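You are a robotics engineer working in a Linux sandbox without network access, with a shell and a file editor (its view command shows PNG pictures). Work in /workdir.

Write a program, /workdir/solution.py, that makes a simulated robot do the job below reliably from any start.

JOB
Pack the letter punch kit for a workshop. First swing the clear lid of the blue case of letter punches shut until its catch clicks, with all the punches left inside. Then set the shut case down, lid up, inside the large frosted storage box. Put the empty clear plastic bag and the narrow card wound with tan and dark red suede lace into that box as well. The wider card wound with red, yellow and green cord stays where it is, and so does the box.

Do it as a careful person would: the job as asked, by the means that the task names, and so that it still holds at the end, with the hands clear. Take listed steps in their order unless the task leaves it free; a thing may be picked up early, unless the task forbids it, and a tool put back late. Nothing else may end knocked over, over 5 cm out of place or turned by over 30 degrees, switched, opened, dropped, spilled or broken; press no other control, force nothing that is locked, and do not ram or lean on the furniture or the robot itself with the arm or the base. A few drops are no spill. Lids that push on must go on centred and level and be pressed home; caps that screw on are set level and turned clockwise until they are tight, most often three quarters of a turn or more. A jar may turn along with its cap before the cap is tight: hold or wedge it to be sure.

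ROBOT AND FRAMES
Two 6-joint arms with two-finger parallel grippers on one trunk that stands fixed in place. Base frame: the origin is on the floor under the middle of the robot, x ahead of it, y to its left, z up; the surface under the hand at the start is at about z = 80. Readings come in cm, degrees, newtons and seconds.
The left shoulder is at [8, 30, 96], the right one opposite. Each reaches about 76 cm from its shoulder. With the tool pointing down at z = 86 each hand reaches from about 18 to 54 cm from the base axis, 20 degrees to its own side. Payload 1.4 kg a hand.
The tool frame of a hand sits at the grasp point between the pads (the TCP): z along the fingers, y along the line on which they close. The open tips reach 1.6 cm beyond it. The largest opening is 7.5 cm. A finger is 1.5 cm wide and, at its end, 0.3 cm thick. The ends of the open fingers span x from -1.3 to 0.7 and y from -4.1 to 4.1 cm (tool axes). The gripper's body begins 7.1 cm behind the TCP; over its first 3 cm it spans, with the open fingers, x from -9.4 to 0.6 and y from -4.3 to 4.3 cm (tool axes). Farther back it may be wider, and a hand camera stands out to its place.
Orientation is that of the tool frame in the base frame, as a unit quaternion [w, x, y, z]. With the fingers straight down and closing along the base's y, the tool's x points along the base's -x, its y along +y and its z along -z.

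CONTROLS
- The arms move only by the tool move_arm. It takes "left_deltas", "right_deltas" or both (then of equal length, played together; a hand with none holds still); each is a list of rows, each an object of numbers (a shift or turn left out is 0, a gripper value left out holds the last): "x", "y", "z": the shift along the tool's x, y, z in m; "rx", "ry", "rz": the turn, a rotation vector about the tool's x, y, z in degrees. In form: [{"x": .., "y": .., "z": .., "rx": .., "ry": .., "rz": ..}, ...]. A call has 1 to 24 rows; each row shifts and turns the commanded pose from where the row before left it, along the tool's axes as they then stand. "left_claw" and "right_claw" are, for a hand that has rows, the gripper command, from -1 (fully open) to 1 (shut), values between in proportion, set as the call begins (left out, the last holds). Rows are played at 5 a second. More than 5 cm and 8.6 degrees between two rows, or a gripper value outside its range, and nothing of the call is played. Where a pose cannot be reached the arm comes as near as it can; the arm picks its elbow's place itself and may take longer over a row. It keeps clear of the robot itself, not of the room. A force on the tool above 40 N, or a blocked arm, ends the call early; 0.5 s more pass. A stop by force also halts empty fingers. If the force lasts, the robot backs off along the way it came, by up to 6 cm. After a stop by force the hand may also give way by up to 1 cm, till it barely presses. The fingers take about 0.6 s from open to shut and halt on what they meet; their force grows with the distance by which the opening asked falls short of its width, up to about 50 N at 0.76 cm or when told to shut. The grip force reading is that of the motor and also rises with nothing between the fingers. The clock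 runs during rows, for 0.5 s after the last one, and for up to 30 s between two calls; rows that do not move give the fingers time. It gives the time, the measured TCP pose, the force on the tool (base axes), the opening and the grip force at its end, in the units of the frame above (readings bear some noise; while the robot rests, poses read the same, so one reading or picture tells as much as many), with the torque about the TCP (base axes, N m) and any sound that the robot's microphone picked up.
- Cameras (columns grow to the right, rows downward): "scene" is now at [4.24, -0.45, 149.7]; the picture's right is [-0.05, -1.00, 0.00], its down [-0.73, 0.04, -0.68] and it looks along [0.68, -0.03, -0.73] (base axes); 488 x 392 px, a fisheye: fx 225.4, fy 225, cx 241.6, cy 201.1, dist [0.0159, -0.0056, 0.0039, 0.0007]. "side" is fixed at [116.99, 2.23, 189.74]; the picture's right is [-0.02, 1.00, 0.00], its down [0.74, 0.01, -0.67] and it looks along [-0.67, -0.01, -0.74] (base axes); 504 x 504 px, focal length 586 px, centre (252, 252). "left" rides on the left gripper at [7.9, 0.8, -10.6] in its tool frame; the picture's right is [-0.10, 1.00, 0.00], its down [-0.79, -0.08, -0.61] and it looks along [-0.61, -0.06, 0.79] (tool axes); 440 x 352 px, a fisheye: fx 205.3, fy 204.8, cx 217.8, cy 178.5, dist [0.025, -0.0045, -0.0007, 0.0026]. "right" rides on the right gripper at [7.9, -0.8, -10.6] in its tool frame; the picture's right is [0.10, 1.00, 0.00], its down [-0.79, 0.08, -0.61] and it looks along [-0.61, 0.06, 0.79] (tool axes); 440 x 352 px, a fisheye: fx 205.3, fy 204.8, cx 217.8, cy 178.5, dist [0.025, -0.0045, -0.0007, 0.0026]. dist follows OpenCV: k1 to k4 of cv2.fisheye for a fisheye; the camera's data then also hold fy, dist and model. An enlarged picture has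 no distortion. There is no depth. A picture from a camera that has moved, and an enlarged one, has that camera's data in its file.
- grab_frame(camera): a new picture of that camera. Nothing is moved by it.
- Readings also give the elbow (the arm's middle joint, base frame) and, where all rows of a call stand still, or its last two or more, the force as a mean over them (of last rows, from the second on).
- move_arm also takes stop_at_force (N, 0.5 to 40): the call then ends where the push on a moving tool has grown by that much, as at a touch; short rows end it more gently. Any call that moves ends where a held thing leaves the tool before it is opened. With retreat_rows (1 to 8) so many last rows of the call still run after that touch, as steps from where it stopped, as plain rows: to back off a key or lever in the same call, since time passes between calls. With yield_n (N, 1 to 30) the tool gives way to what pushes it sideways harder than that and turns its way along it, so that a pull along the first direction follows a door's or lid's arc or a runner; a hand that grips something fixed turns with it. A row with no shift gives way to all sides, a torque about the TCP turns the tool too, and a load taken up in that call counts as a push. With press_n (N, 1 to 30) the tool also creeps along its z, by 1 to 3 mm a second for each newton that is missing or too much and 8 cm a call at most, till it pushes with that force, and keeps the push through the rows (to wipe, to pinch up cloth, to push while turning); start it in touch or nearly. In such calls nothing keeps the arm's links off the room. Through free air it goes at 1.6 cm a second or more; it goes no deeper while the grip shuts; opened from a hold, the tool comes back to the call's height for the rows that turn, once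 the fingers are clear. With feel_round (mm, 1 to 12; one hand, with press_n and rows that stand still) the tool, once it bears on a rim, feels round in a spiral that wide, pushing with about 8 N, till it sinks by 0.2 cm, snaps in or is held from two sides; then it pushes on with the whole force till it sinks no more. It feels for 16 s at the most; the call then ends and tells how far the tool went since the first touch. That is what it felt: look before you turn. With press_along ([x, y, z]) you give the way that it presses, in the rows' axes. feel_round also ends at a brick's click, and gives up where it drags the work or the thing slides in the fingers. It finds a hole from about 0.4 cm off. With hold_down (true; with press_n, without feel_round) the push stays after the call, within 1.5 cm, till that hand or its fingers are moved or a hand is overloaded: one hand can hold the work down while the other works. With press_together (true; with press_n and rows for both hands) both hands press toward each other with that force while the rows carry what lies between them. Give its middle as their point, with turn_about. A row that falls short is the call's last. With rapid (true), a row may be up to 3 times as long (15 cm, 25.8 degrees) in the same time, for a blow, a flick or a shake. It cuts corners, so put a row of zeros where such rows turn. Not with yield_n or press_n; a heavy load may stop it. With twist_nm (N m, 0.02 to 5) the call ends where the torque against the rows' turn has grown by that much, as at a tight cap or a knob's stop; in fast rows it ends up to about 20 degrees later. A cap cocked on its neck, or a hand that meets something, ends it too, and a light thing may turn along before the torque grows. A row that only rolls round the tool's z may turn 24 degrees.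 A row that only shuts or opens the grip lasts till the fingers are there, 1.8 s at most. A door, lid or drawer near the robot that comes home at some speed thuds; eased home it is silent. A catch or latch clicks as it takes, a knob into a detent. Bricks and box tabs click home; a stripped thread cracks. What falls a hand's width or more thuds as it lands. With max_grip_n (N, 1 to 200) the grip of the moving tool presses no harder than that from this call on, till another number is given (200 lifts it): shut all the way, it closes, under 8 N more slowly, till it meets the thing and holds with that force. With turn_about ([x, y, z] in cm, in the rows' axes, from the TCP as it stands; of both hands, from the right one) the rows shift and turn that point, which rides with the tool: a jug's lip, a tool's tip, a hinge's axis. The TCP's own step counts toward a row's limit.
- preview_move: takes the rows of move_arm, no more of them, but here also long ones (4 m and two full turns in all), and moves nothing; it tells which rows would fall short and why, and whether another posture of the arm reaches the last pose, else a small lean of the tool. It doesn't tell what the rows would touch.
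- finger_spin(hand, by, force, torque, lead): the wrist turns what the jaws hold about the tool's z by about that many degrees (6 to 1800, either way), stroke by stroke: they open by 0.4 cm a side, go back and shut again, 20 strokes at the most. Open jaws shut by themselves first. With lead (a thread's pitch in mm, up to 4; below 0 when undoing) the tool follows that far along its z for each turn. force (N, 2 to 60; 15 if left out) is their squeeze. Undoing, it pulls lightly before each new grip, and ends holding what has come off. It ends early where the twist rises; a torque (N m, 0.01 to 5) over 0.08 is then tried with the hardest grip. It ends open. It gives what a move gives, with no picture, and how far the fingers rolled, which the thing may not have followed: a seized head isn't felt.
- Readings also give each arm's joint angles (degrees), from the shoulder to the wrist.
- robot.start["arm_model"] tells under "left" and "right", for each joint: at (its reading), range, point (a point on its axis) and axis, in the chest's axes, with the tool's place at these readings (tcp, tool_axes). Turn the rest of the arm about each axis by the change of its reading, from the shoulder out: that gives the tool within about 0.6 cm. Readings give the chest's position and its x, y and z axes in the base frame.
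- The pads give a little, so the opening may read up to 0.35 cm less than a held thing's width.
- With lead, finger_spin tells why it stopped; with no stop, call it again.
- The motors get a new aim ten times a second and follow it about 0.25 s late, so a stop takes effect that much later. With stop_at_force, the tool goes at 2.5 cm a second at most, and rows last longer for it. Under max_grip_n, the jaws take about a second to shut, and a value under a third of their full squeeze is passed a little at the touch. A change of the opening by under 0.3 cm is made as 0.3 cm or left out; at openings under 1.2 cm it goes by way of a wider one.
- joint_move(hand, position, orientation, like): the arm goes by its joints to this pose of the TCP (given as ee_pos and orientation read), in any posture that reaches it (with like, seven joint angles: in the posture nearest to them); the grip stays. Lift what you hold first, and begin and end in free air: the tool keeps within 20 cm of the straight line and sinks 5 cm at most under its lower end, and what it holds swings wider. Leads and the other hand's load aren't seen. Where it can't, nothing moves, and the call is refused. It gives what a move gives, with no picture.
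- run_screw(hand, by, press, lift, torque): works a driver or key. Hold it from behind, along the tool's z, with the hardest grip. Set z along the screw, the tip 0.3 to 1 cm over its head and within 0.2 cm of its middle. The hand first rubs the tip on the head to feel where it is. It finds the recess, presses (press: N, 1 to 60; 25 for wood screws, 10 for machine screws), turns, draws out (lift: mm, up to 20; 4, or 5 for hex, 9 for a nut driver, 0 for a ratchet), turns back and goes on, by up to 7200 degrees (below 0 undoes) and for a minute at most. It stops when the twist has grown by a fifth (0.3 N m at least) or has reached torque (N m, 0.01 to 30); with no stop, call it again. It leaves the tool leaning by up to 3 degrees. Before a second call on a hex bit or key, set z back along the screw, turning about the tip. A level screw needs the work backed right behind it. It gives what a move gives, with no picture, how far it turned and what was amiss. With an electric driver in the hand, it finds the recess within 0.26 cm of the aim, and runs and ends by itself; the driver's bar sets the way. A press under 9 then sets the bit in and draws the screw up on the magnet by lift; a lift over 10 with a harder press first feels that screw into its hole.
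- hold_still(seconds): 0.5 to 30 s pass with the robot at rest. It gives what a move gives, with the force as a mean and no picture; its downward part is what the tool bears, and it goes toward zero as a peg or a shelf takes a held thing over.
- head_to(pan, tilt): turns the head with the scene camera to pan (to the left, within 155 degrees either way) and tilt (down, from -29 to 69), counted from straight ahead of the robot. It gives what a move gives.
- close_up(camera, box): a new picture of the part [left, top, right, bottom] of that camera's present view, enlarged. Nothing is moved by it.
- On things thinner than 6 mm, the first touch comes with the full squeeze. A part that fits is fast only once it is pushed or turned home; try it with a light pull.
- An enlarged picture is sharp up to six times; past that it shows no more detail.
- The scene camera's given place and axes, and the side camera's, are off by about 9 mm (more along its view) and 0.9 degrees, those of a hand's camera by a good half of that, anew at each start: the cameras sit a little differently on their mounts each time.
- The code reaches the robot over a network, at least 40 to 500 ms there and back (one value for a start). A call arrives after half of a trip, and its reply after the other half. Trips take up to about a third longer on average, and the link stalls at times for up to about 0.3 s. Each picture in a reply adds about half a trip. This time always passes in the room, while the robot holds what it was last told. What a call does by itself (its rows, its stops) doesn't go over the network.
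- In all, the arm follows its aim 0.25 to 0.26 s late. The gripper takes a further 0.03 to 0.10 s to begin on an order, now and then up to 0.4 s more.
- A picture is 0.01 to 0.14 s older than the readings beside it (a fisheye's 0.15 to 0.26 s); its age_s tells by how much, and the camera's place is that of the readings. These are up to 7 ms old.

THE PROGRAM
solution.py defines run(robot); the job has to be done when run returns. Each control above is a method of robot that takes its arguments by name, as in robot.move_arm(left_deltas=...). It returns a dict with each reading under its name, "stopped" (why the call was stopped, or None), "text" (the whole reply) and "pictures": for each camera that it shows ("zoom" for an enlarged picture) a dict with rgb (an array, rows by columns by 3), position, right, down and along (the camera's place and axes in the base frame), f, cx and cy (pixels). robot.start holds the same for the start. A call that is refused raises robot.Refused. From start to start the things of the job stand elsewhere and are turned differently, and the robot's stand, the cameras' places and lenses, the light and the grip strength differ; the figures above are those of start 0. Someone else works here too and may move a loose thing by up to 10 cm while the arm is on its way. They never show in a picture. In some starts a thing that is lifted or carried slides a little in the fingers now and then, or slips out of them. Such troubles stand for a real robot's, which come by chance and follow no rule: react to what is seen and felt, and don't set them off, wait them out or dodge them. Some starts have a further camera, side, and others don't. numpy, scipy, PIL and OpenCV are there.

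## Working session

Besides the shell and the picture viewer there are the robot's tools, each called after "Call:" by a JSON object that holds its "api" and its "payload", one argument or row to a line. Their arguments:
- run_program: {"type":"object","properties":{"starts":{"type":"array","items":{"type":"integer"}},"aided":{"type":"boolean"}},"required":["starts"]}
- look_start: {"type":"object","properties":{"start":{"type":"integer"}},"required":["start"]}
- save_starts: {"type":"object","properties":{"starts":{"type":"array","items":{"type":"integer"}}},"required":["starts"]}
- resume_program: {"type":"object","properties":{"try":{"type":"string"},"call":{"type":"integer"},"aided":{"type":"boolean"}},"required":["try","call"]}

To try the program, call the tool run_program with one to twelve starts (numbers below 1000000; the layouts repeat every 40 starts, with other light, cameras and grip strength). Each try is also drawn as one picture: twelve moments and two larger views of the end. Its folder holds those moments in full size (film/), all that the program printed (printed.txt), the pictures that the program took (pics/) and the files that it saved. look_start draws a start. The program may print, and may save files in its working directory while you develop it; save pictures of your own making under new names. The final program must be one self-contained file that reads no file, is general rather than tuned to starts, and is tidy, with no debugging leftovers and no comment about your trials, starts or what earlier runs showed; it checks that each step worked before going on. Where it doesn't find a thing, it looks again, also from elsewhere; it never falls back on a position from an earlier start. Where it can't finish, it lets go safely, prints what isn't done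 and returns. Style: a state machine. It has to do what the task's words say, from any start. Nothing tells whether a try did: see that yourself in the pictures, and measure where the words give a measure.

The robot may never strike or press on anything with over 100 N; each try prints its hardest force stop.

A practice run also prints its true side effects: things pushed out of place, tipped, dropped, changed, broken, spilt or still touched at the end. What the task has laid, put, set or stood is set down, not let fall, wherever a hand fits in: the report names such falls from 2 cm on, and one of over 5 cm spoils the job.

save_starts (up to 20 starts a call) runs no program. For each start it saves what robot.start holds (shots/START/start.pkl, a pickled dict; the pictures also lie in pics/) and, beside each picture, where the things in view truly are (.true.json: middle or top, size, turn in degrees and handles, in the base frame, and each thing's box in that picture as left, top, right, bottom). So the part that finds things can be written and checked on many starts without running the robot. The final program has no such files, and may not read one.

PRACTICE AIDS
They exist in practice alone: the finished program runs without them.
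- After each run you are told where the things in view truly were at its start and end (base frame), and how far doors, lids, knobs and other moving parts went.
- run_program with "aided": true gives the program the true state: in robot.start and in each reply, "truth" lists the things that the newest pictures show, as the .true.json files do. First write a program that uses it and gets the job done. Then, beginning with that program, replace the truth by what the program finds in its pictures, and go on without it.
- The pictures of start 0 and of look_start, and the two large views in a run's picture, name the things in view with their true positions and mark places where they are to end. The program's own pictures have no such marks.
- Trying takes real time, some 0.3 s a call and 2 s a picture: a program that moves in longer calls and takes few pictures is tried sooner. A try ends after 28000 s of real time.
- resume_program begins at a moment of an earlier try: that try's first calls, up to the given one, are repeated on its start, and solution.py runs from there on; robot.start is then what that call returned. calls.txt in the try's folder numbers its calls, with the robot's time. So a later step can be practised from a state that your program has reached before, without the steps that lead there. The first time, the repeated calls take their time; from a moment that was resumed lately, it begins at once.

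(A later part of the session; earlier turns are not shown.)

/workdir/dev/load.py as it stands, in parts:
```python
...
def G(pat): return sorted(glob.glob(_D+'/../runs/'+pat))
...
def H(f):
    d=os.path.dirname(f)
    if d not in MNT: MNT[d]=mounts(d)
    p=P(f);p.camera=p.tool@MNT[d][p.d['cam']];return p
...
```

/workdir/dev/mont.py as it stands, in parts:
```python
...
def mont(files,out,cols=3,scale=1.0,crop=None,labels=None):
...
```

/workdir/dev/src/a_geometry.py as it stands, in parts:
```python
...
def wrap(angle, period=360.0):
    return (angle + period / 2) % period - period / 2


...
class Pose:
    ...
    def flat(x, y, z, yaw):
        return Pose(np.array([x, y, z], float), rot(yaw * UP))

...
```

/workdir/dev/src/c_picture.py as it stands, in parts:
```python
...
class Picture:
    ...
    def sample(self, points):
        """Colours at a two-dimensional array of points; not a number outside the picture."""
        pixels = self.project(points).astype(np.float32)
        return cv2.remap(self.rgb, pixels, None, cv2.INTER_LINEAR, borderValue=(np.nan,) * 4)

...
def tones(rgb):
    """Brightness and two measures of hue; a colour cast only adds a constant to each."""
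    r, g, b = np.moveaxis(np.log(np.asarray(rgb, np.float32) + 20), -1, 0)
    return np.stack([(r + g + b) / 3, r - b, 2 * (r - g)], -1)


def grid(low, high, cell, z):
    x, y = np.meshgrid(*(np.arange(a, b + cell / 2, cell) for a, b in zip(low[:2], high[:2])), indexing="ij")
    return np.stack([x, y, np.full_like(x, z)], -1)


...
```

```bash
cd /workdir/dev; cat src/g_job.py; cat dbg.py aid.py build.sh lg.sh load.py pm.py
```

```text
# ---------------------------------------------------------------- the job

class State(Enum):
    PREPARE = auto()
    SURVEY = auto()
    SHUT_LID = auto()
    PLAN = auto()
    SIGHT_BOX = auto()
    APPROACH = auto()
    GRASP = auto()
    CARRY = auto()
    SET_DOWN = auto()
    RELEASE = auto()
    RECOVER = auto()
    GIVE_UP = auto()
    DONE = auto()


# The way of the shut fingertips from behind the open lid to above its front, as (x, z) in the case's frame.
LID_WAY = ((12.0, 4.6), (5.5, 8.6), (2.0, 8.6), (-1.2, 7.3))
FINGERTIP = np.array([0.0, 0.0, 1.6])
MOST_TRIES = 4


class Job:
    def __init__(self, robot):
        self.link = Link(robot)
        self.hands = [Hand(self.link, "left"), Hand(self.link, "right")]
        self.eyes = Eyes(self.link, self.hands)
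        self.planner = Planner(self.hands)
        self.bench = Bench()
        self.latched = False
        self.tries = Counter()
        self.packed = {}
        self.transfer = None

    def run(self):
        state = State.PREPARE
        while state is not State.DONE:
            state = self.step(state)

    def step(self, state):
        return getattr(self, state.name.lower())()

    def left_to_do(self):
        things = self.bench.things
        return [kind for kind in KINDS if kind.name not in things or not self.bench.in_box(things[kind.name])]

    def prepare(self):
        for hand in self.hands:
            hand.park()
            self.eyes.on[hand].calibrate()
        self.link.call("head_to", pan=0, tilt=60)
        return State.SURVEY

    def survey(self):
        for hand in self.hands:
            hand.park()
        self.bench = self.eyes.survey(self.eyes.scene, self.bench)
        if self.bench.box is None:
            return State.GIVE_UP
        for name, place in self.packed.items():
            self.bench.things.setdefault(name, self.bench.box @ place)
        if len(self.bench.things) < len(KINDS):
            return State.GIVE_UP
        self.latched &= self.bench.lid_shut
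        if self.latched and not self.left_to_do():
            return State.DONE
        return State.PLAN if self.latched else State.SHUT_LID

    def shut_lid(self):
        self.tries["lid"] += 1
        if self.tries["lid"] > MOST_TRIES:
            return State.GIVE_UP
        case = self.bench.things[CASE.name]
        hand, way = self.planner.lid_sweep(case, self.bench.lid_shut)
        hand.grip(7.5)
        hand.travel(hand.column(Pose(case([2.0, 0.0, 12.0]), way[0].R), TRAVEL_Z)[-1])
        seen = self.eyes.from_hand(hand, CASE, case, SHUT_CASE if self.bench.lid_shut else OPEN_CASE)
        if seen is None:
            return State.SURVEY
        way = [Pose((seen @ case.inverse())(pose.p), pose.R) for pose in way]
        hand.grip(0.0)
        column = hand.column(way[0], TRAVEL_Z)
        clicks = self.link.clicks
        if hand.follow(hand.swing(hand.aim, column[-1]) + column[::-1] + way[:1], speed=2.5) \
                and hand.follow(way, speed=1.2):
            for depth in (2.4, 1.0, 1.0, 1.0):
                if not hand.follow([hand.aim.moved(-depth * UP)], speed=0.5, still=1) or self.link.clicks > clicks:
                    break
        self.latched = self.link.clicks > clicks
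        hand.rise(TRAVEL_Z)
        return State.SURVEY

    def plan(self):
        kind = self.left_to_do()[0]
        self.tries[kind.name] += 1
        if self.tries[kind.name] > MOST_TRIES:
            return State.GIVE_UP
        self.transfer = self.planner.plan(self.bench, kind)
        if self.transfer is None:
            return State.GIVE_UP
        self.transfer.hand.grip(7.5)
        return State.SIGHT_BOX if self.transfer.into_box else State.APPROACH

    def sight_box(self):
        """Look at the box from where the hand will go into it, and put the target into the hand's own terms."""
        transfer, hand = self.transfer, self.transfer.hand
        behind = self.release_pose() @ Pose(-16.0 * UP)
        hand.travel(hand.column(behind, max(behind.p[2], TRAVEL_Z) + 1.0)[-1])
        box = self.eyes.box_from_hand(hand, self.bench.box)
        if box is None:
            return State.SURVEY
        transfer.shift = box @ self.bench.box.inverse()
        return State.APPROACH

    def approach(self):
        transfer, kind, hand = self.transfer, self.transfer.kind, self.transfer.hand
        above = (kind.height - kind.grip_z + FINGERTIP[2] + 1.2) * UP
        surveyed = transfer.source
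        hand.travel(hand.column((surveyed @ transfer.grasp).moved(above), TRAVEL_Z)[-1])
        for attempt in range(5):
            seen = self.eyes.from_hand(hand, kind, transfer.source)
            if seen is None:
                return State.SURVEY
            transfer.source = levelled(seen, hand.pose.p)
            transfer.pick = Pose((transfer.source @ transfer.grasp).p, seen.R @ transfer.grasp.R)
            goal = transfer.pick.moved(above)
            if attempt == 0:
                hand.follow(hand.column(goal, TRAVEL_Z)[::-1] + [goal.moved(0.5 * UP)], speed=2.5, still=1)
            elif abs((goal.p - hand.pose.p) @ goal.R[:, 1]) < kind.slack:
                break
            hand.settle(goal, kind.slack)
        if not transfer.into_box:
            transfer.shift = Pose(transfer.source.p - surveyed.p)
        return State.GRASP

    def grasp(self):
        transfer, kind, hand = self.transfer, self.transfer.kind, self.transfer.hand
        if hand.lower(transfer.pick) > 1.2:
            return State.RECOVER
        hand.grip(0.0, kind.force)
        if not self.holding():
            return State.RECOVER
        transfer.grasp = transfer.source.inverse() @ hand.pose
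        return State.CARRY

    def holding(self):
        kind = self.transfer.kind
        return kind.widths[0] < self.transfer.hand.width < kind.widths[1]

    def carry(self):
        transfer, kind, hand = self.transfer, self.transfer.kind, self.transfer.hand
        height = kind.carry_z + kind.sag
        if not (hand.rise(height, speed=2.0) and hand.rise(kind.carry_z - hand.lag) and self.holding()):
            return State.RECOVER
        column = hand.column(self.release_pose().moved((3.0 + kind.sag) * UP), height)
        if not hand.follow(hand.swing(hand.aim, column[-1]), speed=3.0, still=1) or not self.holding():
            return State.RECOVER
        self.eyes.held(hand, kind, transfer.grasp)
        if transfer.into_box:
            picture = self.eyes.scene.zoom(self.bench.box, BOX_OUTER_RIM + 10, BOX_RIM_Z)
            note("box under hand", *match_box(picture, self.bench.box, False))
        return State.SET_DOWN

    def release_pose(self):
        transfer, kind = self.transfer, self.transfer.kind
        return (transfer.shift @ transfer.target @ transfer.grasp).moved((kind.drop_z - kind.grip_z) * UP)

    def set_down(self):
        transfer, kind, hand = self.transfer, self.transfer.kind, self.transfer.hand
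        goal = self.release_pose()
        inward = 0.0
        if kind is CASE and transfer.into_box:
            inward = (self.bench.box.p - transfer.target.p) * [1, 1, 0]
            inward *= 2.0 / np.linalg.norm(inward)
        start = goal.moved(inward + (3.5 + kind.sag) * UP)
        column = hand.column(start, kind.carry_z + kind.sag)
        if not hand.follow(column[::-1] + [start], speed=1.5, still=1) or not self.holding():
            return State.RECOVER
        hand.nudge(goal.moved(inward + 2.5 * UP), 1.0)
        hand.settle(goal.moved(1.5 * UP), 0.3)
        self.eyes.held(hand, kind, transfer.grasp)
        if kind is BAG:
            hand.lower(goal)
        else:
            hand.touch_down(goal.p[2] - 2.0)
        note("set down", hand.pose.p - goal.p)
        return State.RELEASE

    def release(self):
        transfer, kind, hand = self.transfer, self.transfer.kind, self.transfer.hand
        hand.follow([hand.pose.moved(-0.3 * UP)], speed=1.0, still=1)
        hand.grip(kind.release)
        if transfer.into_box:
            self.packed[kind.name] = self.bench.box.inverse() @ transfer.target
        hand.follow([hand.aim.moved((kind.height - kind.grip_z + FINGERTIP[2] + 1.8) * UP)], speed=1.0)
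        hand.rise(TRAVEL_Z + 2, speed=2.5, still=1)
        self.eyes.from_hand(hand, kind, transfer.shift @ transfer.target)
        return State.SURVEY

    def recover(self):
        hand = self.transfer.hand
        hand.grip(7.5)
        hand.rise(TRAVEL_Z, speed=2.0)
        return State.SURVEY

    def give_up(self):
        print("Not done:", "lid" * (not self.latched))
        return State.DONE


def run(robot):
    Job(robot).run()


import pickle as _pk, os as _os
_LOG=[]
def log(*a):
    with open('log.txt','a') as f: print(*a,file=f)
_call=Link.call
def _logged(self,control,**kw):
    r=_call(self,control,**kw)
    self.n=getattr(self,'n',0)+1
    if r.get('truth'): self.truth=r['truth']
    if r.get('pictures'):
        tag=getattr(self,'tag','')
        _pk.dump({'pic':list(r['pictures'].values())[0],'cam':kw['camera'],'read':{k:v for k,v in self.readings.items() if k not in('pictures','text','truth','arm_model')},'truth':r.get('truth')},open(f'p{self.n:03d}_{kw["camera"]}{tag}.pkl','wb'))
    if control=='move_arm':
        h='left' if 'left_deltas' in kw else 'right'
        ex=[l for l in r['text'].split('\n') if not l.startswith(('left_','right_','chest','head','clock','left joints','right joints','truth'))]
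        aim=getattr(self,'hands',{}).get(h)
        d='' if aim is None else f"lag={(aim.pose.p-aim.aim.p).round(2)} {rotvec(aim.pose.R@aim.aim.R.T).round(1)} dq={(np.array(r[h+'_joint angles'])[[0,1,3,4,5,6]]-aim.arm.joints(aim.aim.p,aim.aim.R)).round(1)}"
        log(f"[{self.n}] t={r['clock']} {h} rows={len(kw[h+'_deltas'])} p={r[h+'_ee_pos']} {d} F={r[h+'_ft_force']} w={r[h+'_width']} g={r[h+'_finger_force']}",r['stopped'] or '',ex or '')
    return r
Link.call=_logged
_hinit=Hand.__init__
def _hi(self,link,side):
    _hinit(self,link,side); link.hands={**getattr(link,'hands',{}),side:self}
Hand.__init__=_hi
def truth(link,name):
    for t in getattr(link,'truth',link.robot.start.get('truth')):
        if t['name']==name and 'centre' in t: return t
_step=Job.step
def _ls(self,state):
    t=self.transfer
    log('==',state.name,*((t.kind.name,t.hand.side,'src',t.source.p.round(1),round(t.source.yaw),'tgt',t.target.p.round(1),round(t.target.yaw),'box' if t.into_box else 'table','tilt',round(np.degrees(np.arcsin(-t.grasp.R[2,0])))) if state is State.APPROACH else ()))
    return _step(self,state)
Job.step=_ls

def _fmt(v):
    if isinstance(v,Pose): return f"<{v.p[0]:.2f} {v.p[1]:.2f} {v.p[2]:.2f} y{v.yaw:.1f}"+(f" t{rotvec(rot(-v.yaw*UP)@v.R)[:2].round(1)}>" if v.slope>0.01 else ">")
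    if isinstance(v,np.ndarray): return str(v.round(2))
    if isinstance(v,float): return f"{v:.2f}"
    return str(v)
def note(*a): log('   >',*map(_fmt,a))
_seen={}
_logged0=Link.call
def _logged2(self,control,**kw):
    r=_logged0(self,control,**kw)
    if r.get('pictures'):
        ch=[]
        for t in r.get('truth') or []:
            if t['name']!='letter punch' and 'top' not in t and 'centre' in t:
                v=(t['centre'],t.get('yaw'),t.get('tilt'),t.get('now'),t.get('top_z'))
                if _seen.get(t['name'])!=v: _seen[t['name']]=v;ch.append(f"{t['name']} {[x for x in v if x is not None]}")
        log(f"[{self.n}] pic {kw['camera']} {kw.get('box','')}",*(['TRUTH']+ch if ch else []))
    return r
Link.call=_logged2

def _box_from_hand(self,hand,guess):
    hand.link.tag='_box';self.on[hand].whole()
    hand.link.tag='_boxz';hand.link.picture(hand.side,[100,0,340,200]);hand.link.tag=''
    c,yaw=_seen['frosted storage box'][:2]
    return Pose.flat(c[0],c[1],80,guess.yaw+wrap(yaw+90-guess.yaw,180))
Eyes.box_from_hand=_box_from_hand
#!/bin/bash
cat /workdir/dev/src/*.py "$@" > /workdir/solution.py; python3 -m py_compile /workdir/solution.py
#!/bin/bash
# short log view: lg.sh RUNDIR FROM TO  (call numbers);  with 4th arg: notes only
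sed -E 's/ dq=\[[^]]*\]//; s/ rows=[0-9]+//; s/  +/ /g; s/t=[0-9.]+ //; s/ g=[0-9.]+//' "$1/log.txt" | awk -v a=${2:-0} -v b=${3:-9999} '{ if (match($0,/^\[[0-9]+\]/)) n=substr($0,2,RLENGTH-2)+0; if (n>=a && n<=b) print }' | if [ -n "$4" ]; then grep -vE '^\[[0-9]+\] (left|right) .*w=[0-9.]+ *$' | grep -vE '^\[[0-9]+\] pic [a-z]+ (\[[0-9, ]+\])? *$' | sed -E 's/pic [a-z]+ (\[[0-9, ]+\])? ?//'; else sed -E 's/ F=\[[^]]*\]//'; fi | cut -c1-170
import pickle,glob,json,os,time
_D=os.path.dirname(os.path.abspath(__file__))
for _f in sorted(glob.glob(_D+'/src/*.py')): exec(compile(open(_f).read(),_f,'exec'))
def truths(s):
    T={}
    for f in glob.glob(f'{_D}/../shots/{s%40}/pics/*.true.json'):
        for t in json.load(open(f))['things']:
            if t['name']!='letter punch' and 'top' not in t: T[t['name']]=t
    return T
def bench_from(T):
    c=T['letter punch case'];b=T['frosted storage box'];k=T['suede lace card'];g=T['clear cord bag']
    case=Pose.flat(*c['centre'][:2],c['foot_top_z'][0],c['yaw']+90); case=case@Pose.flat(0.2,0,0,0)
    return Bench(Pose.flat(*b['centre'][:2],80,wrap(b['yaw']+90,180)),{'case':case,'bag':Pose.flat(*g['centre'][:2],80,0),'card':Pose.flat(*k['centre'][:2],k['foot_top_z'][0],k['yaw'])},T['punch case lid']['now'])
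class FakeRobot:
    def __init__(s,n): s.start=pickle.load(open(f'{_D}/../shots/{n}/start.pkl','rb'))
def P(f):
    d=pickle.load(open(f,'rb')); p=Picture.read(d['pic']); p.d=d; p.name=f.split('runs/')[-1][:-4]
    p.T={t['name']:t for t in d['truth'] or [] if t['name']!='letter punch' and 'top' not in t}
    if d['cam'] in('left','right'):
        r=d['read'];w,x,y,z=r[d['cam']+'_orientation'];p.tool=Pose(np.array(r[d['cam']+'_ee_pos']),Rotation.from_quat([x,y,z,w]).as_matrix())
    return p
def G(pat): return sorted(glob.glob(_D+'/../runs/'+pat))
def draw(p,pts,col=(0,255,0),im=None,s=1):
    if im is None: im=cv2.resize(np.clip(p.rgb,0,255).astype(np.uint8)[:,:,::-1],None,fx=s,fy=s,interpolation=cv2.INTER_CUBIC)
    for u in p.project(np.reshape(pts,(-1,3))):
        if np.isfinite(u).all(): cv2.circle(im,tuple(int(v) for v in ((u+.5)*s-.5)*16),8,col,-1,cv2.LINE_AA,4)
    return im
from mont import mont
def calib(d):
    out={}
    for f in glob.glob(d+'/p00[68]_*cal.pkl'):
        p=P(f);p.camera=p.tool.inverse()@p.camera
        out[p.d['cam']]=fit_edges(p,Pose(np.zeros(3)),FINGER_EDGES,warmth,(0.9,0.5,0.25,0.15),(0.4,0.4,0.4,0.6,0.6,0.6))[0]
    return out
def fixcam(p,C):
    p.camera=p.tool@C[p.d['cam']].inverse()@p.tool.inverse()@p.camera
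def mounts(d):
    out={}
    for side,n in (('left',4),('right',8)):
        p=P(glob.glob(f'{d}/p{n:03d}_{side}*.pkl')[0]);m=p.tool.inverse()@p.camera;p.camera=m
        C,a=fit_edges(p,Pose(np.zeros(3)),FINGER_EDGES,warmth,(0.9,0.5,0.25,0.15),(0.4,0.4,0.4,0.6,0.6,0.6))
        out[side]=C.inverse()@m;out[side+'C']=(C,a)
    return out
MNT={}
def H(f):
    d=os.path.dirname(f)
    if d not in MNT: MNT[d]=mounts(d)
    p=P(f);p.camera=p.tool@MNT[d][p.d['cam']];return p
def tcase(T):
    c=T['letter punch case'];return Pose.flat(*c['centre'][:2],c['centre'][2]-1.4,c['yaw']+90)@Pose.flat(0.2,0,0,0)
import sys,pickle,glob
from mont import mont
fs=sys.argv[4:]
mont([pickle.load(open(f,'rb'))['pic']['rgb'][:,:,::-1].copy() for f in fs],sys.argv[1],int(sys.argv[2]),float(sys.argv[3]),labels=[f.split('runs/')[-1][:-4] for f in fs])
```

```bash
cd /workdir/dev; ls ../runs; ls ../runs/012_start1 | head -80; cat mont.py; python3 pm.py view/a.png 4 1.0 $(ls ../runs/012_start{1,3,6,11,13,14,21}/p*_box.pkl | head -12); ls ../runs/01[12]*/p*_box.pkl | wc -l
```

```text
003_start0
004_start0
005_start0
006_start0
007_start0
008_start14
008_start23
008_start3
009_start0
010_start1
010_start10
010_start11
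010_start13
010_start14
010_start2
010_start21
010_start22
010_start23
010_start3
010_start4
010_start6
011_start0
012_start1
012_start10
012_start11
012_start13
012_start14
012_start21
012_start3
012_start6
calls.txt
film
film.png
log.txt
p003_left.pkl
p004_left.pkl
p007_right.pkl
p008_right.pkl
p010_scene.pkl
p011_scene.pkl
p012_scene.pkl
p013_scene.pkl
p017_left.pkl
p028_scene.pkl
p029_scene.pkl
p030_scene.pkl
p031_scene.pkl
p035_left.pkl
p046_scene.pkl
p047_scene.pkl
p048_scene.pkl
p049_scene.pkl
p053_left.pkl
p064_scene.pkl
p065_scene.pkl
p066_scene.pkl
p067_scene.pkl
p071_left.pkl
p082_scene.pkl
p083_scene.pkl
p084_scene.pkl
p085_scene.pkl
pics
printed.txt
solution.py
import sys,cv2,numpy as np
def mont(files,out,cols=3,scale=1.0,crop=None,labels=None):
    ims=[]
    for i,f in enumerate(files):
        im=cv2.imread(f) if isinstance(f,str) else f
        if crop: im=im[crop[1]:crop[3],crop[0]:crop[2]]
        im=cv2.resize(im,None,fx=scale,fy=scale,interpolation=cv2.INTER_CUBIC)
        lab=labels[i] if labels else (f[-28:] if isinstance(f,str) else '')
        cv2.putText(im,str(lab),(3,14),0,0.45,(0,255,255),1)
        ims.append(im)
    h=max(i.shape[0] for i in ims);w=max(i.shape[1] for i in ims)
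    rows=(len(ims)+cols-1)//cols
    M=np.zeros((rows*h,cols*w,3),np.uint8)
    for k,i in enumerate(ims): M[k//cols*h:k//cols*h+i.shape[0],k%cols*w:k%cols*w+i.shape[1]]=i
    cv2.imwrite(out,M)
if __name__=='__main__':
    mont(sys.argv[4:],sys.argv[1],int(sys.argv[2]),float(sys.argv[3]))
20ls: cannot access '../runs/012_start1/p*_box.pkl': No such file or directory
ls: cannot access '../runs/012_start21/p*_box.pkl': No such file or directory
```

View /workdir/start0/pics/000_scene.png

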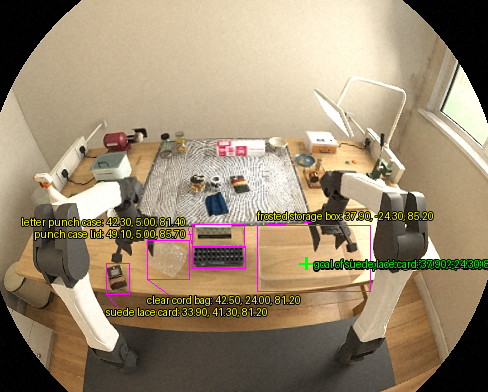

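View /workdir/dev/view/a.png

```text
The path /workdir/dev/view/a.png does not exist. Please provide a valid path.
```

```bash
cd /workdir/dev; ls view ../view 2>/dev/null | head -30; ls ../runs/01[12]*/p*_box.pkl; mkdir -p view; python3 pm.py view/a.png 4 1.0 $(ls ../runs/01[12]*/p*_box.pkl | sed -n '1p;2p;3p;4p;8p;9p;10p;12p;13p;16p;18p;20p'); ls -la view/a.png
```

```text
../view:
a.png
b.png
../runs/012_start10/p032_right_box.pkl
../runs/012_start10/p065_right_box.pkl
../runs/012_start10/p093_right_box.pkl
../runs/012_start10/p124_right_box.pkl
../runs/012_start11/p032_right_box.pkl
../runs/012_start11/p076_right_box.pkl
../runs/012_start11/p153_right_box.pkl
../runs/012_start13/p032_right_box.pkl
../runs/012_start13/p114_right_box.pkl
../runs/012_start13/p128_right_box.pkl
../runs/012_start13/p161_right_box.pkl
../runs/012_start14/p110_right_box.pkl
../runs/012_start14/p196_right_box.pkl
../runs/012_start3/p031_right_box.pkl
../runs/012_start3/p059_right_box.pkl
../runs/012_start3/p087_right_box.pkl
../runs/012_start3/p114_right_box.pkl
../runs/012_start6/p032_right_box.pkl
../runs/012_start6/p074_right_box.pkl
../runs/012_start6/p147_right_box.pkl
-rw-r--r-- 1 agent agent 3060385 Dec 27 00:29 view/a.png
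```

View /workdir/dev/view/a.png

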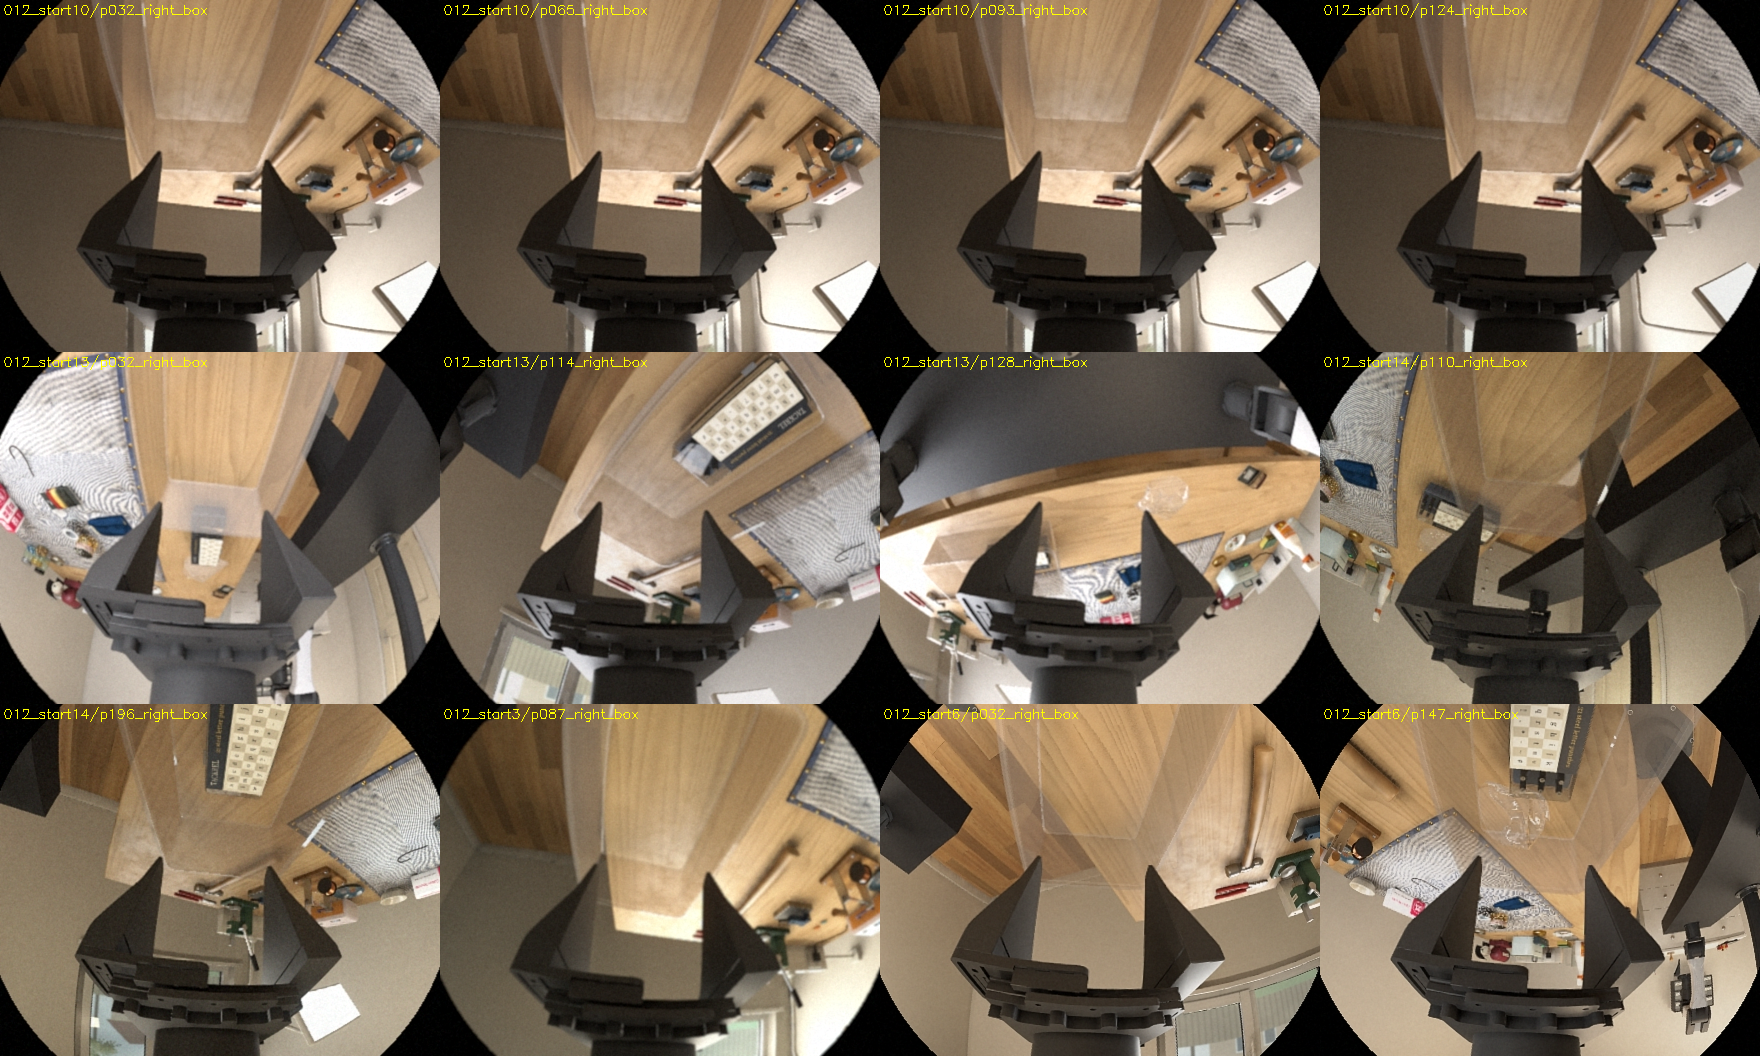

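```bash
cd /workdir; for s in 3 6 10 11 13 14; do echo "--- $s"; dev/lg.sh runs/012_start$s 0 75 n | grep -E "TRUTH|> box|> case|hand label|APPROACH" | cut -c1-200 | head -14; done
```

```text
--- 3
[3] TRUTH punch case lid [[49.1, -15.0, 85.7], 105.0] letter punch case [[42.3, -15.0, 81.4], -90.0, 0] clear cord bag [[42.5, 4.0, 81.2], 84.6] frosted storage box [[37.
 > box 0.45 <39.09 -52.99 79.56 y-5.0>
 > case 0.78 <43.85 -13.58 80.00 y-0.0> 0.42 <44.63 -13.59 80.00 y-166.0> 0.26 <44.73 -13.01 80.24 y-172.3 t[-4.4 0.7]>
[25] TRUTH punch case lid [[42.5, -15.0, 84.7], -0.0]
 > box 0.44 <39.06 -52.86 79.65 y-5.1>
 > case 0.35 <40.95 -15.00 80.00 y22.5> 0.83 <43.67 -13.68 80.00 y-0.6> 0.79 <44.92 -13.81 78.33 y0.1 t[ 1.2 -1.6]>
[31] TRUTH coil winder crank [[75.3, -62.0, 90.3], 0.0] copper wire reel [[78.4, -57.0, 84.8], 0.0] hammer [[62.5, -75.0, 81.6], -90.0, 0]
== APPROACH case right src [ 43.7 -13.7 80. ] -1 tgt [ 38.3 -58.7 80.3] 175 box tilt 20
[35] TRUTH polishing cloth [[66.8, -14.0, 81.3], 82.2]
 > hand label 0.88 <42.42 -14.15 80.51 y-5.9 t[ 1. -1.]>
 > hand label 0.69 <41.84 -14.46 80.37 y-6.3 t[1.9 3.1]>
 > hand label 0.72 <41.86 -14.61 80.28 y-6.2 t[1.3 3.5]>
 > hand label 0.68 <41.86 -14.68 80.24 y-6.4 t[1. 3.6]>
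[53] TRUTH punch case lid [[42.4, -15.0, 84.7], -0.0] letter punch case [[42.2, -15.0, 81.4], -90.0, 0]
--- 6
[3] TRUTH punch case lid [[49.1, -5.0, 85.7], 105.0] letter punch case [[42.3, -5.0, 81.4], -90.0, 0] clear cord bag [[42.5, 14.0, 81.2], 84.6] frosted storage box [[40.1
 > box 0.57 <38.39 -43.94 81.77 y-31.1>
 > case 0.79 <42.54 -5.37 80.00 y-0.5> 0.39 <43.13 -5.55 80.00 y-165.6> 0.42 <43.27 -5.76 79.74 y-169.8 t[ 1.9 -4. ]>
[25] TRUTH punch case lid [[42.5, -5.0, 84.7], -0.0]
 > box 0.52 <38.69 -44.89 80.98 y-31.2>
 > case 0.34 <39.80 -7.62 80.00 y24.9> 0.88 <42.22 -5.47 80.00 y-1.0> 0.85 <41.44 -5.11 81.19 y-0.2 t[ 0.8 -0.2]>
[32] TRUTH coil winder crank [[75.3, -52.0, 90.3], 0.0] hammer [[62.5, -65.0, 81.6], -90.0, 0] copper wire reel [[78.4, -47.0, 84.8], 0.0]
== APPROACH case right src [42.2 -5.5 80. ] -1 tgt [ 36. -50.9 80.3] 149 box tilt 20
 > hand label 0.81 <42.23 -4.43 80.31 y-1.8 t[0.7 0.2]>
 > hand label 0.82 <42.13 -4.41 80.12 y-2.2 t[1.3 0.9]>
[49] TRUTH punch case lid [[37.2, -48.9, 98.0], 0.1] letter punch case [[37.2, -48.8, 94.7], 61.0, 5]
 > box under hand 0.37 <38.80 -45.11 80.69 y-31.6>
[54] TRUTH punch case lid [[37.0, -48.7, 86.2], 0.1] letter punch case [[37.1, -48.7, 82.9], 61.0, 2]
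[64] TRUTH punch case lid [[37.0, -49.0, 85.1], -0.0] letter punch case [[37.2, -49.0, 81.8], 61.0, 0]
--- 10
[3] TRUTH punch case lid [[54.1, 0.0, 85.7], 105.0] letter punch case [[47.3, 0.0, 81.4], -90.0, 0] clear cord bag [[47.5, 19.0, 81.2], 84.6] frosted storage box [[45.6, 
 > box 0.54 <46.01 -38.04 81.21 y11.2>
 > case 0.76 <49.08 -0.27 80.00 y-0.0> 0.42 <49.41 -0.72 80.00 y-166.2> 0.41 <49.76 0.12 79.80 y-173.7 t[-7.7 1.1]>
[25] TRUTH punch case lid [[47.4, 0.0, 84.7], -0.0]
 > box 0.54 <45.97 -38.00 81.26 y11.3>
 > case 0.39 <45.77 -1.52 80.00 y22.9> 0.88 <48.70 -0.39 80.00 y-0.1> 0.78 <49.12 -0.28 79.67 y0.3 t[ 0.3 -2.2]>
[32] TRUTH coil winder crank [[80.3, -47.0, 90.3], 0.0] copper wire reel [[83.4, -42.0, 84.8], 0.0] hammer [[67.5, -60.0, 81.6], -90.0, 0]
== APPROACH case right src [48.7 -0.4 80. ] 0 tgt [ 48. -44.8 80.3] -169 box tilt 20
 > hand label 0.83 <46.91 -0.66 79.87 y0.6 t[-0.6 2.9]>
 > hand label 0.82 <47.24 -0.64 79.88 y-0.2 t[0.2 4.9]>
 > hand label 0.76 <46.70 -1.15 79.08 y-0.2 t[-0.7 5. ]>
 > hand label 0.82 <47.29 -0.64 79.89 y-0.2 t[0.3 5. ]>
 > hand label 0.74 <47.47 -0.55 80.00 y-0.4 t[0.3 4.4]>
[58] TRUTH letter punch case [[47.2, 0.0, 81.4], -90.0, 0]
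--- 11
[3] TRUTH punch case lid [[54.1, -10.0, 85.7], 105.0] letter punch case [[47.3, -10.0, 81.4], -90.0, 0] clear cord bag [[47.5, 9.0, 81.2], 84.6] frosted storage box [[45.
 > box 0.55 <45.58 -38.24 80.88 y-19.0>
 > case 0.80 <48.34 -10.67 80.00 y0.9> 0.39 <48.72 -10.59 80.00 y-165.3> 0.38 <49.15 -10.22 79.61 y-167.2 t[-2.9 -1.7]>
[25] TRUTH punch case lid [[47.5, -10.0, 84.7], -0.0]
 > box 0.53 <45.58 -38.24 80.86 y-19.1>
 > case 0.33 <45.34 -12.44 80.00 y25.2> 0.88 <47.94 -10.53 80.00 y0.2> 0.95 <48.41 -10.51 79.39 y0.3 t[ 0.1 -0.7]>
[32] TRUTH polishing cloth [[71.8, -9.0, 81.3], 82.2]
== APPROACH case right src [ 47.9 -10.5 80. ] 0 tgt [ 48.2 -32.9 80.3] 161 box tilt 5
 > hand label 0.81 <47.80 -8.61 80.36 y2.4 t[ 2.3 -0.9]>
 > hand label 0.83 <47.63 -8.80 80.10 y2.2 t[ 2.9 -0.3]>
[50] TRUTH punch case lid [[47.5, -32.1, 97.1], 0.1] letter punch case [[47.5, -32.3, 93.8], 69.0, 6]
 > box under hand 0.19 <47.25 -36.64 79.54 y-18.3>
[55] TRUTH punch case lid [[47.4, -32.5, 86.3], 0.1] letter punch case [[47.3, -32.8, 83.1], 69.0, 6]
[66] TRUTH punch case lid [[48.0, -32.2, 85.1], -0.0] letter punch case [[48.2, -32.2, 81.8], 69.0, 0]
--- 13
[3] TRUTH punch case lid [[44.1, 10.0, 85.7], 105.0] letter punch case [[37.3, 10.0, 81.4], -90.0, 0] clear cord bag [[37.5, 29.0, 81.2], 84.6] frosted storage box [[37.5
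 > box 0.56 <37.10 -18.83 81.20 y-0.1>
 > case 0.78 <37.98 10.90 80.00 y-0.4> 0.42 <38.90 9.97 80.00 y-164.3> 0.31 <37.61 9.58 81.80 y-163.2 t[-2.3 -6.2]>
[25] TRUTH punch case lid [[37.5, 10.0, 84.7], -0.0]
 > box 0.56 <37.10 -18.83 81.24 y-0.1>
 > case 0.34 <35.34 9.12 80.00 y26.1> 0.90 <37.84 10.79 80.00 y-0.1> 0.92 <37.76 10.74 80.24 y-0.1 t[-0.2 -1.1]>
[32] TRUTH polishing cloth [[61.8, 11.0, 81.3], 82.2] rouge cloth [[62.4, 11.5, 81.3], 81.4] leather cord card [[73.0, 1.6, 81.7], -90.0, 0]
== APPROACH case right src [37.8 10.8 80. ] 0 tgt [ 37.8 -13. 80.3] 0 box tilt 15
 > hand label 0.84 <37.44 9.36 80.44 y-1.7 t[-1.2 0.9]>
 > hand label 0.83 <37.48 9.53 80.36 y-1.9 t[-0.7 2.7]>
 > hand label 0.78 <37.46 9.53 80.29 y-1.9 t[-0.8 2.7]>
 > hand label 0.81 <37.45 9.56 80.33 y-1.8 t[-0.6 2.7]>
[54] TRUTH punch case lid [[37.1, -13.4, 98.1], 0.1] letter punch case [[36.9, -13.6, 94.8], -88.0, 2]
 > box under hand 0.40 <37.20 -18.97 80.98 y-0.3>
--- 14
[3] TRUTH punch case lid [[49.1, 10.0, 85.7], 105.0] letter punch case [[42.3, 10.0, 81.4], -90.0, 0] clear cord bag [[42.5, 29.0, 81.2], 84.6] frosted storage box [[39.9
 > box 0.54 <37.80 -18.15 80.86 y27.6>
 > case 0.80 <41.89 11.03 80.00 y-1.7> 0.41 <42.57 10.15 80.00 y-166.2> 0.34 <42.61 10.34 80.01 y-166.8 t[-3.1 -2.7]>
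[25] TRUTH punch case lid [[42.5, 10.0, 84.7], -0.0]
 > box 0.54 <37.86 -18.16 80.80 y27.6>
 > case 0.35 <39.09 9.50 80.00 y24.2> 0.89 <41.61 10.95 80.00 y-1.6> 0.86 <41.55 10.91 80.16 y-1.4 t[-0.1 -0.8]>
== APPROACH case left src [41.6 10.9 80. ] -2 tgt [43. 12. 80.] 0 table tilt 15
[32] TRUTH polishing cloth [[66.8, 11.0, 81.3], 82.2]
 > hand label 0.86 <42.63 8.90 80.35 y0.9 t[-1.8 0.1]>
 > hand label 0.81 <42.40 9.01 80.22 y1.0 t[-2.5 -0. ]>
 > hand label 0.82 <42.34 9.05 80.22 y0.9 t[-2.4 0.4]>
[46] TRUTH punch case lid [[43.3, 10.8, 98.1], 0.1] letter punch case [[43.0, 10.9, 94.8], -91.0, 2]
[50] TRUTH punch case lid [[43.6, 11.0, 86.1], 0.1] letter punch case [[43.4, 11.0, 82.9], -91.0, 0]
[61] TRUTH punch case lid [[43.5, 11.0, 84.7], -0.0] letter punch case [[43.3, 11.0, 81.4], -91.0, 0]
```

```bash
cd /workdir/dev; cat > t_hb0.py <<'E'
from load import *
import sys
fs=G('012*/p*_box.pkl')
fs=[fs[i] for i in (0,4,5,6,7,8,11,12,13,17,18,19)]
ims=[];labs=[]
for f in fs:
    p=H(f);b=p.T.get('frosted storage box')
    box=Pose.flat(*b['centre'][:2],80,wrap(b['yaw']+90,180))
    pts=grid((-16,-24),(16,24),0.12,0.15)
    im=tones(p.sample(box(pts)))
    v=im[...,1]; v=np.nan_to_num((v-np.nanmedian(v))*400+128)
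    w=im[...,0]; w=np.nan_to_num((w-np.nanmedian(w))*200+128)
    o=np.clip(np.vstack([v,w]),0,255).astype(np.uint8)
    ims.append(cv2.cvtColor(o,cv2.COLOR_GRAY2BGR));labs.append(p.name)
mont(ims,'view/a.png',4,1.0,labels=labs)
E
python3 t_hb0.py
```

```text
(no output)
```

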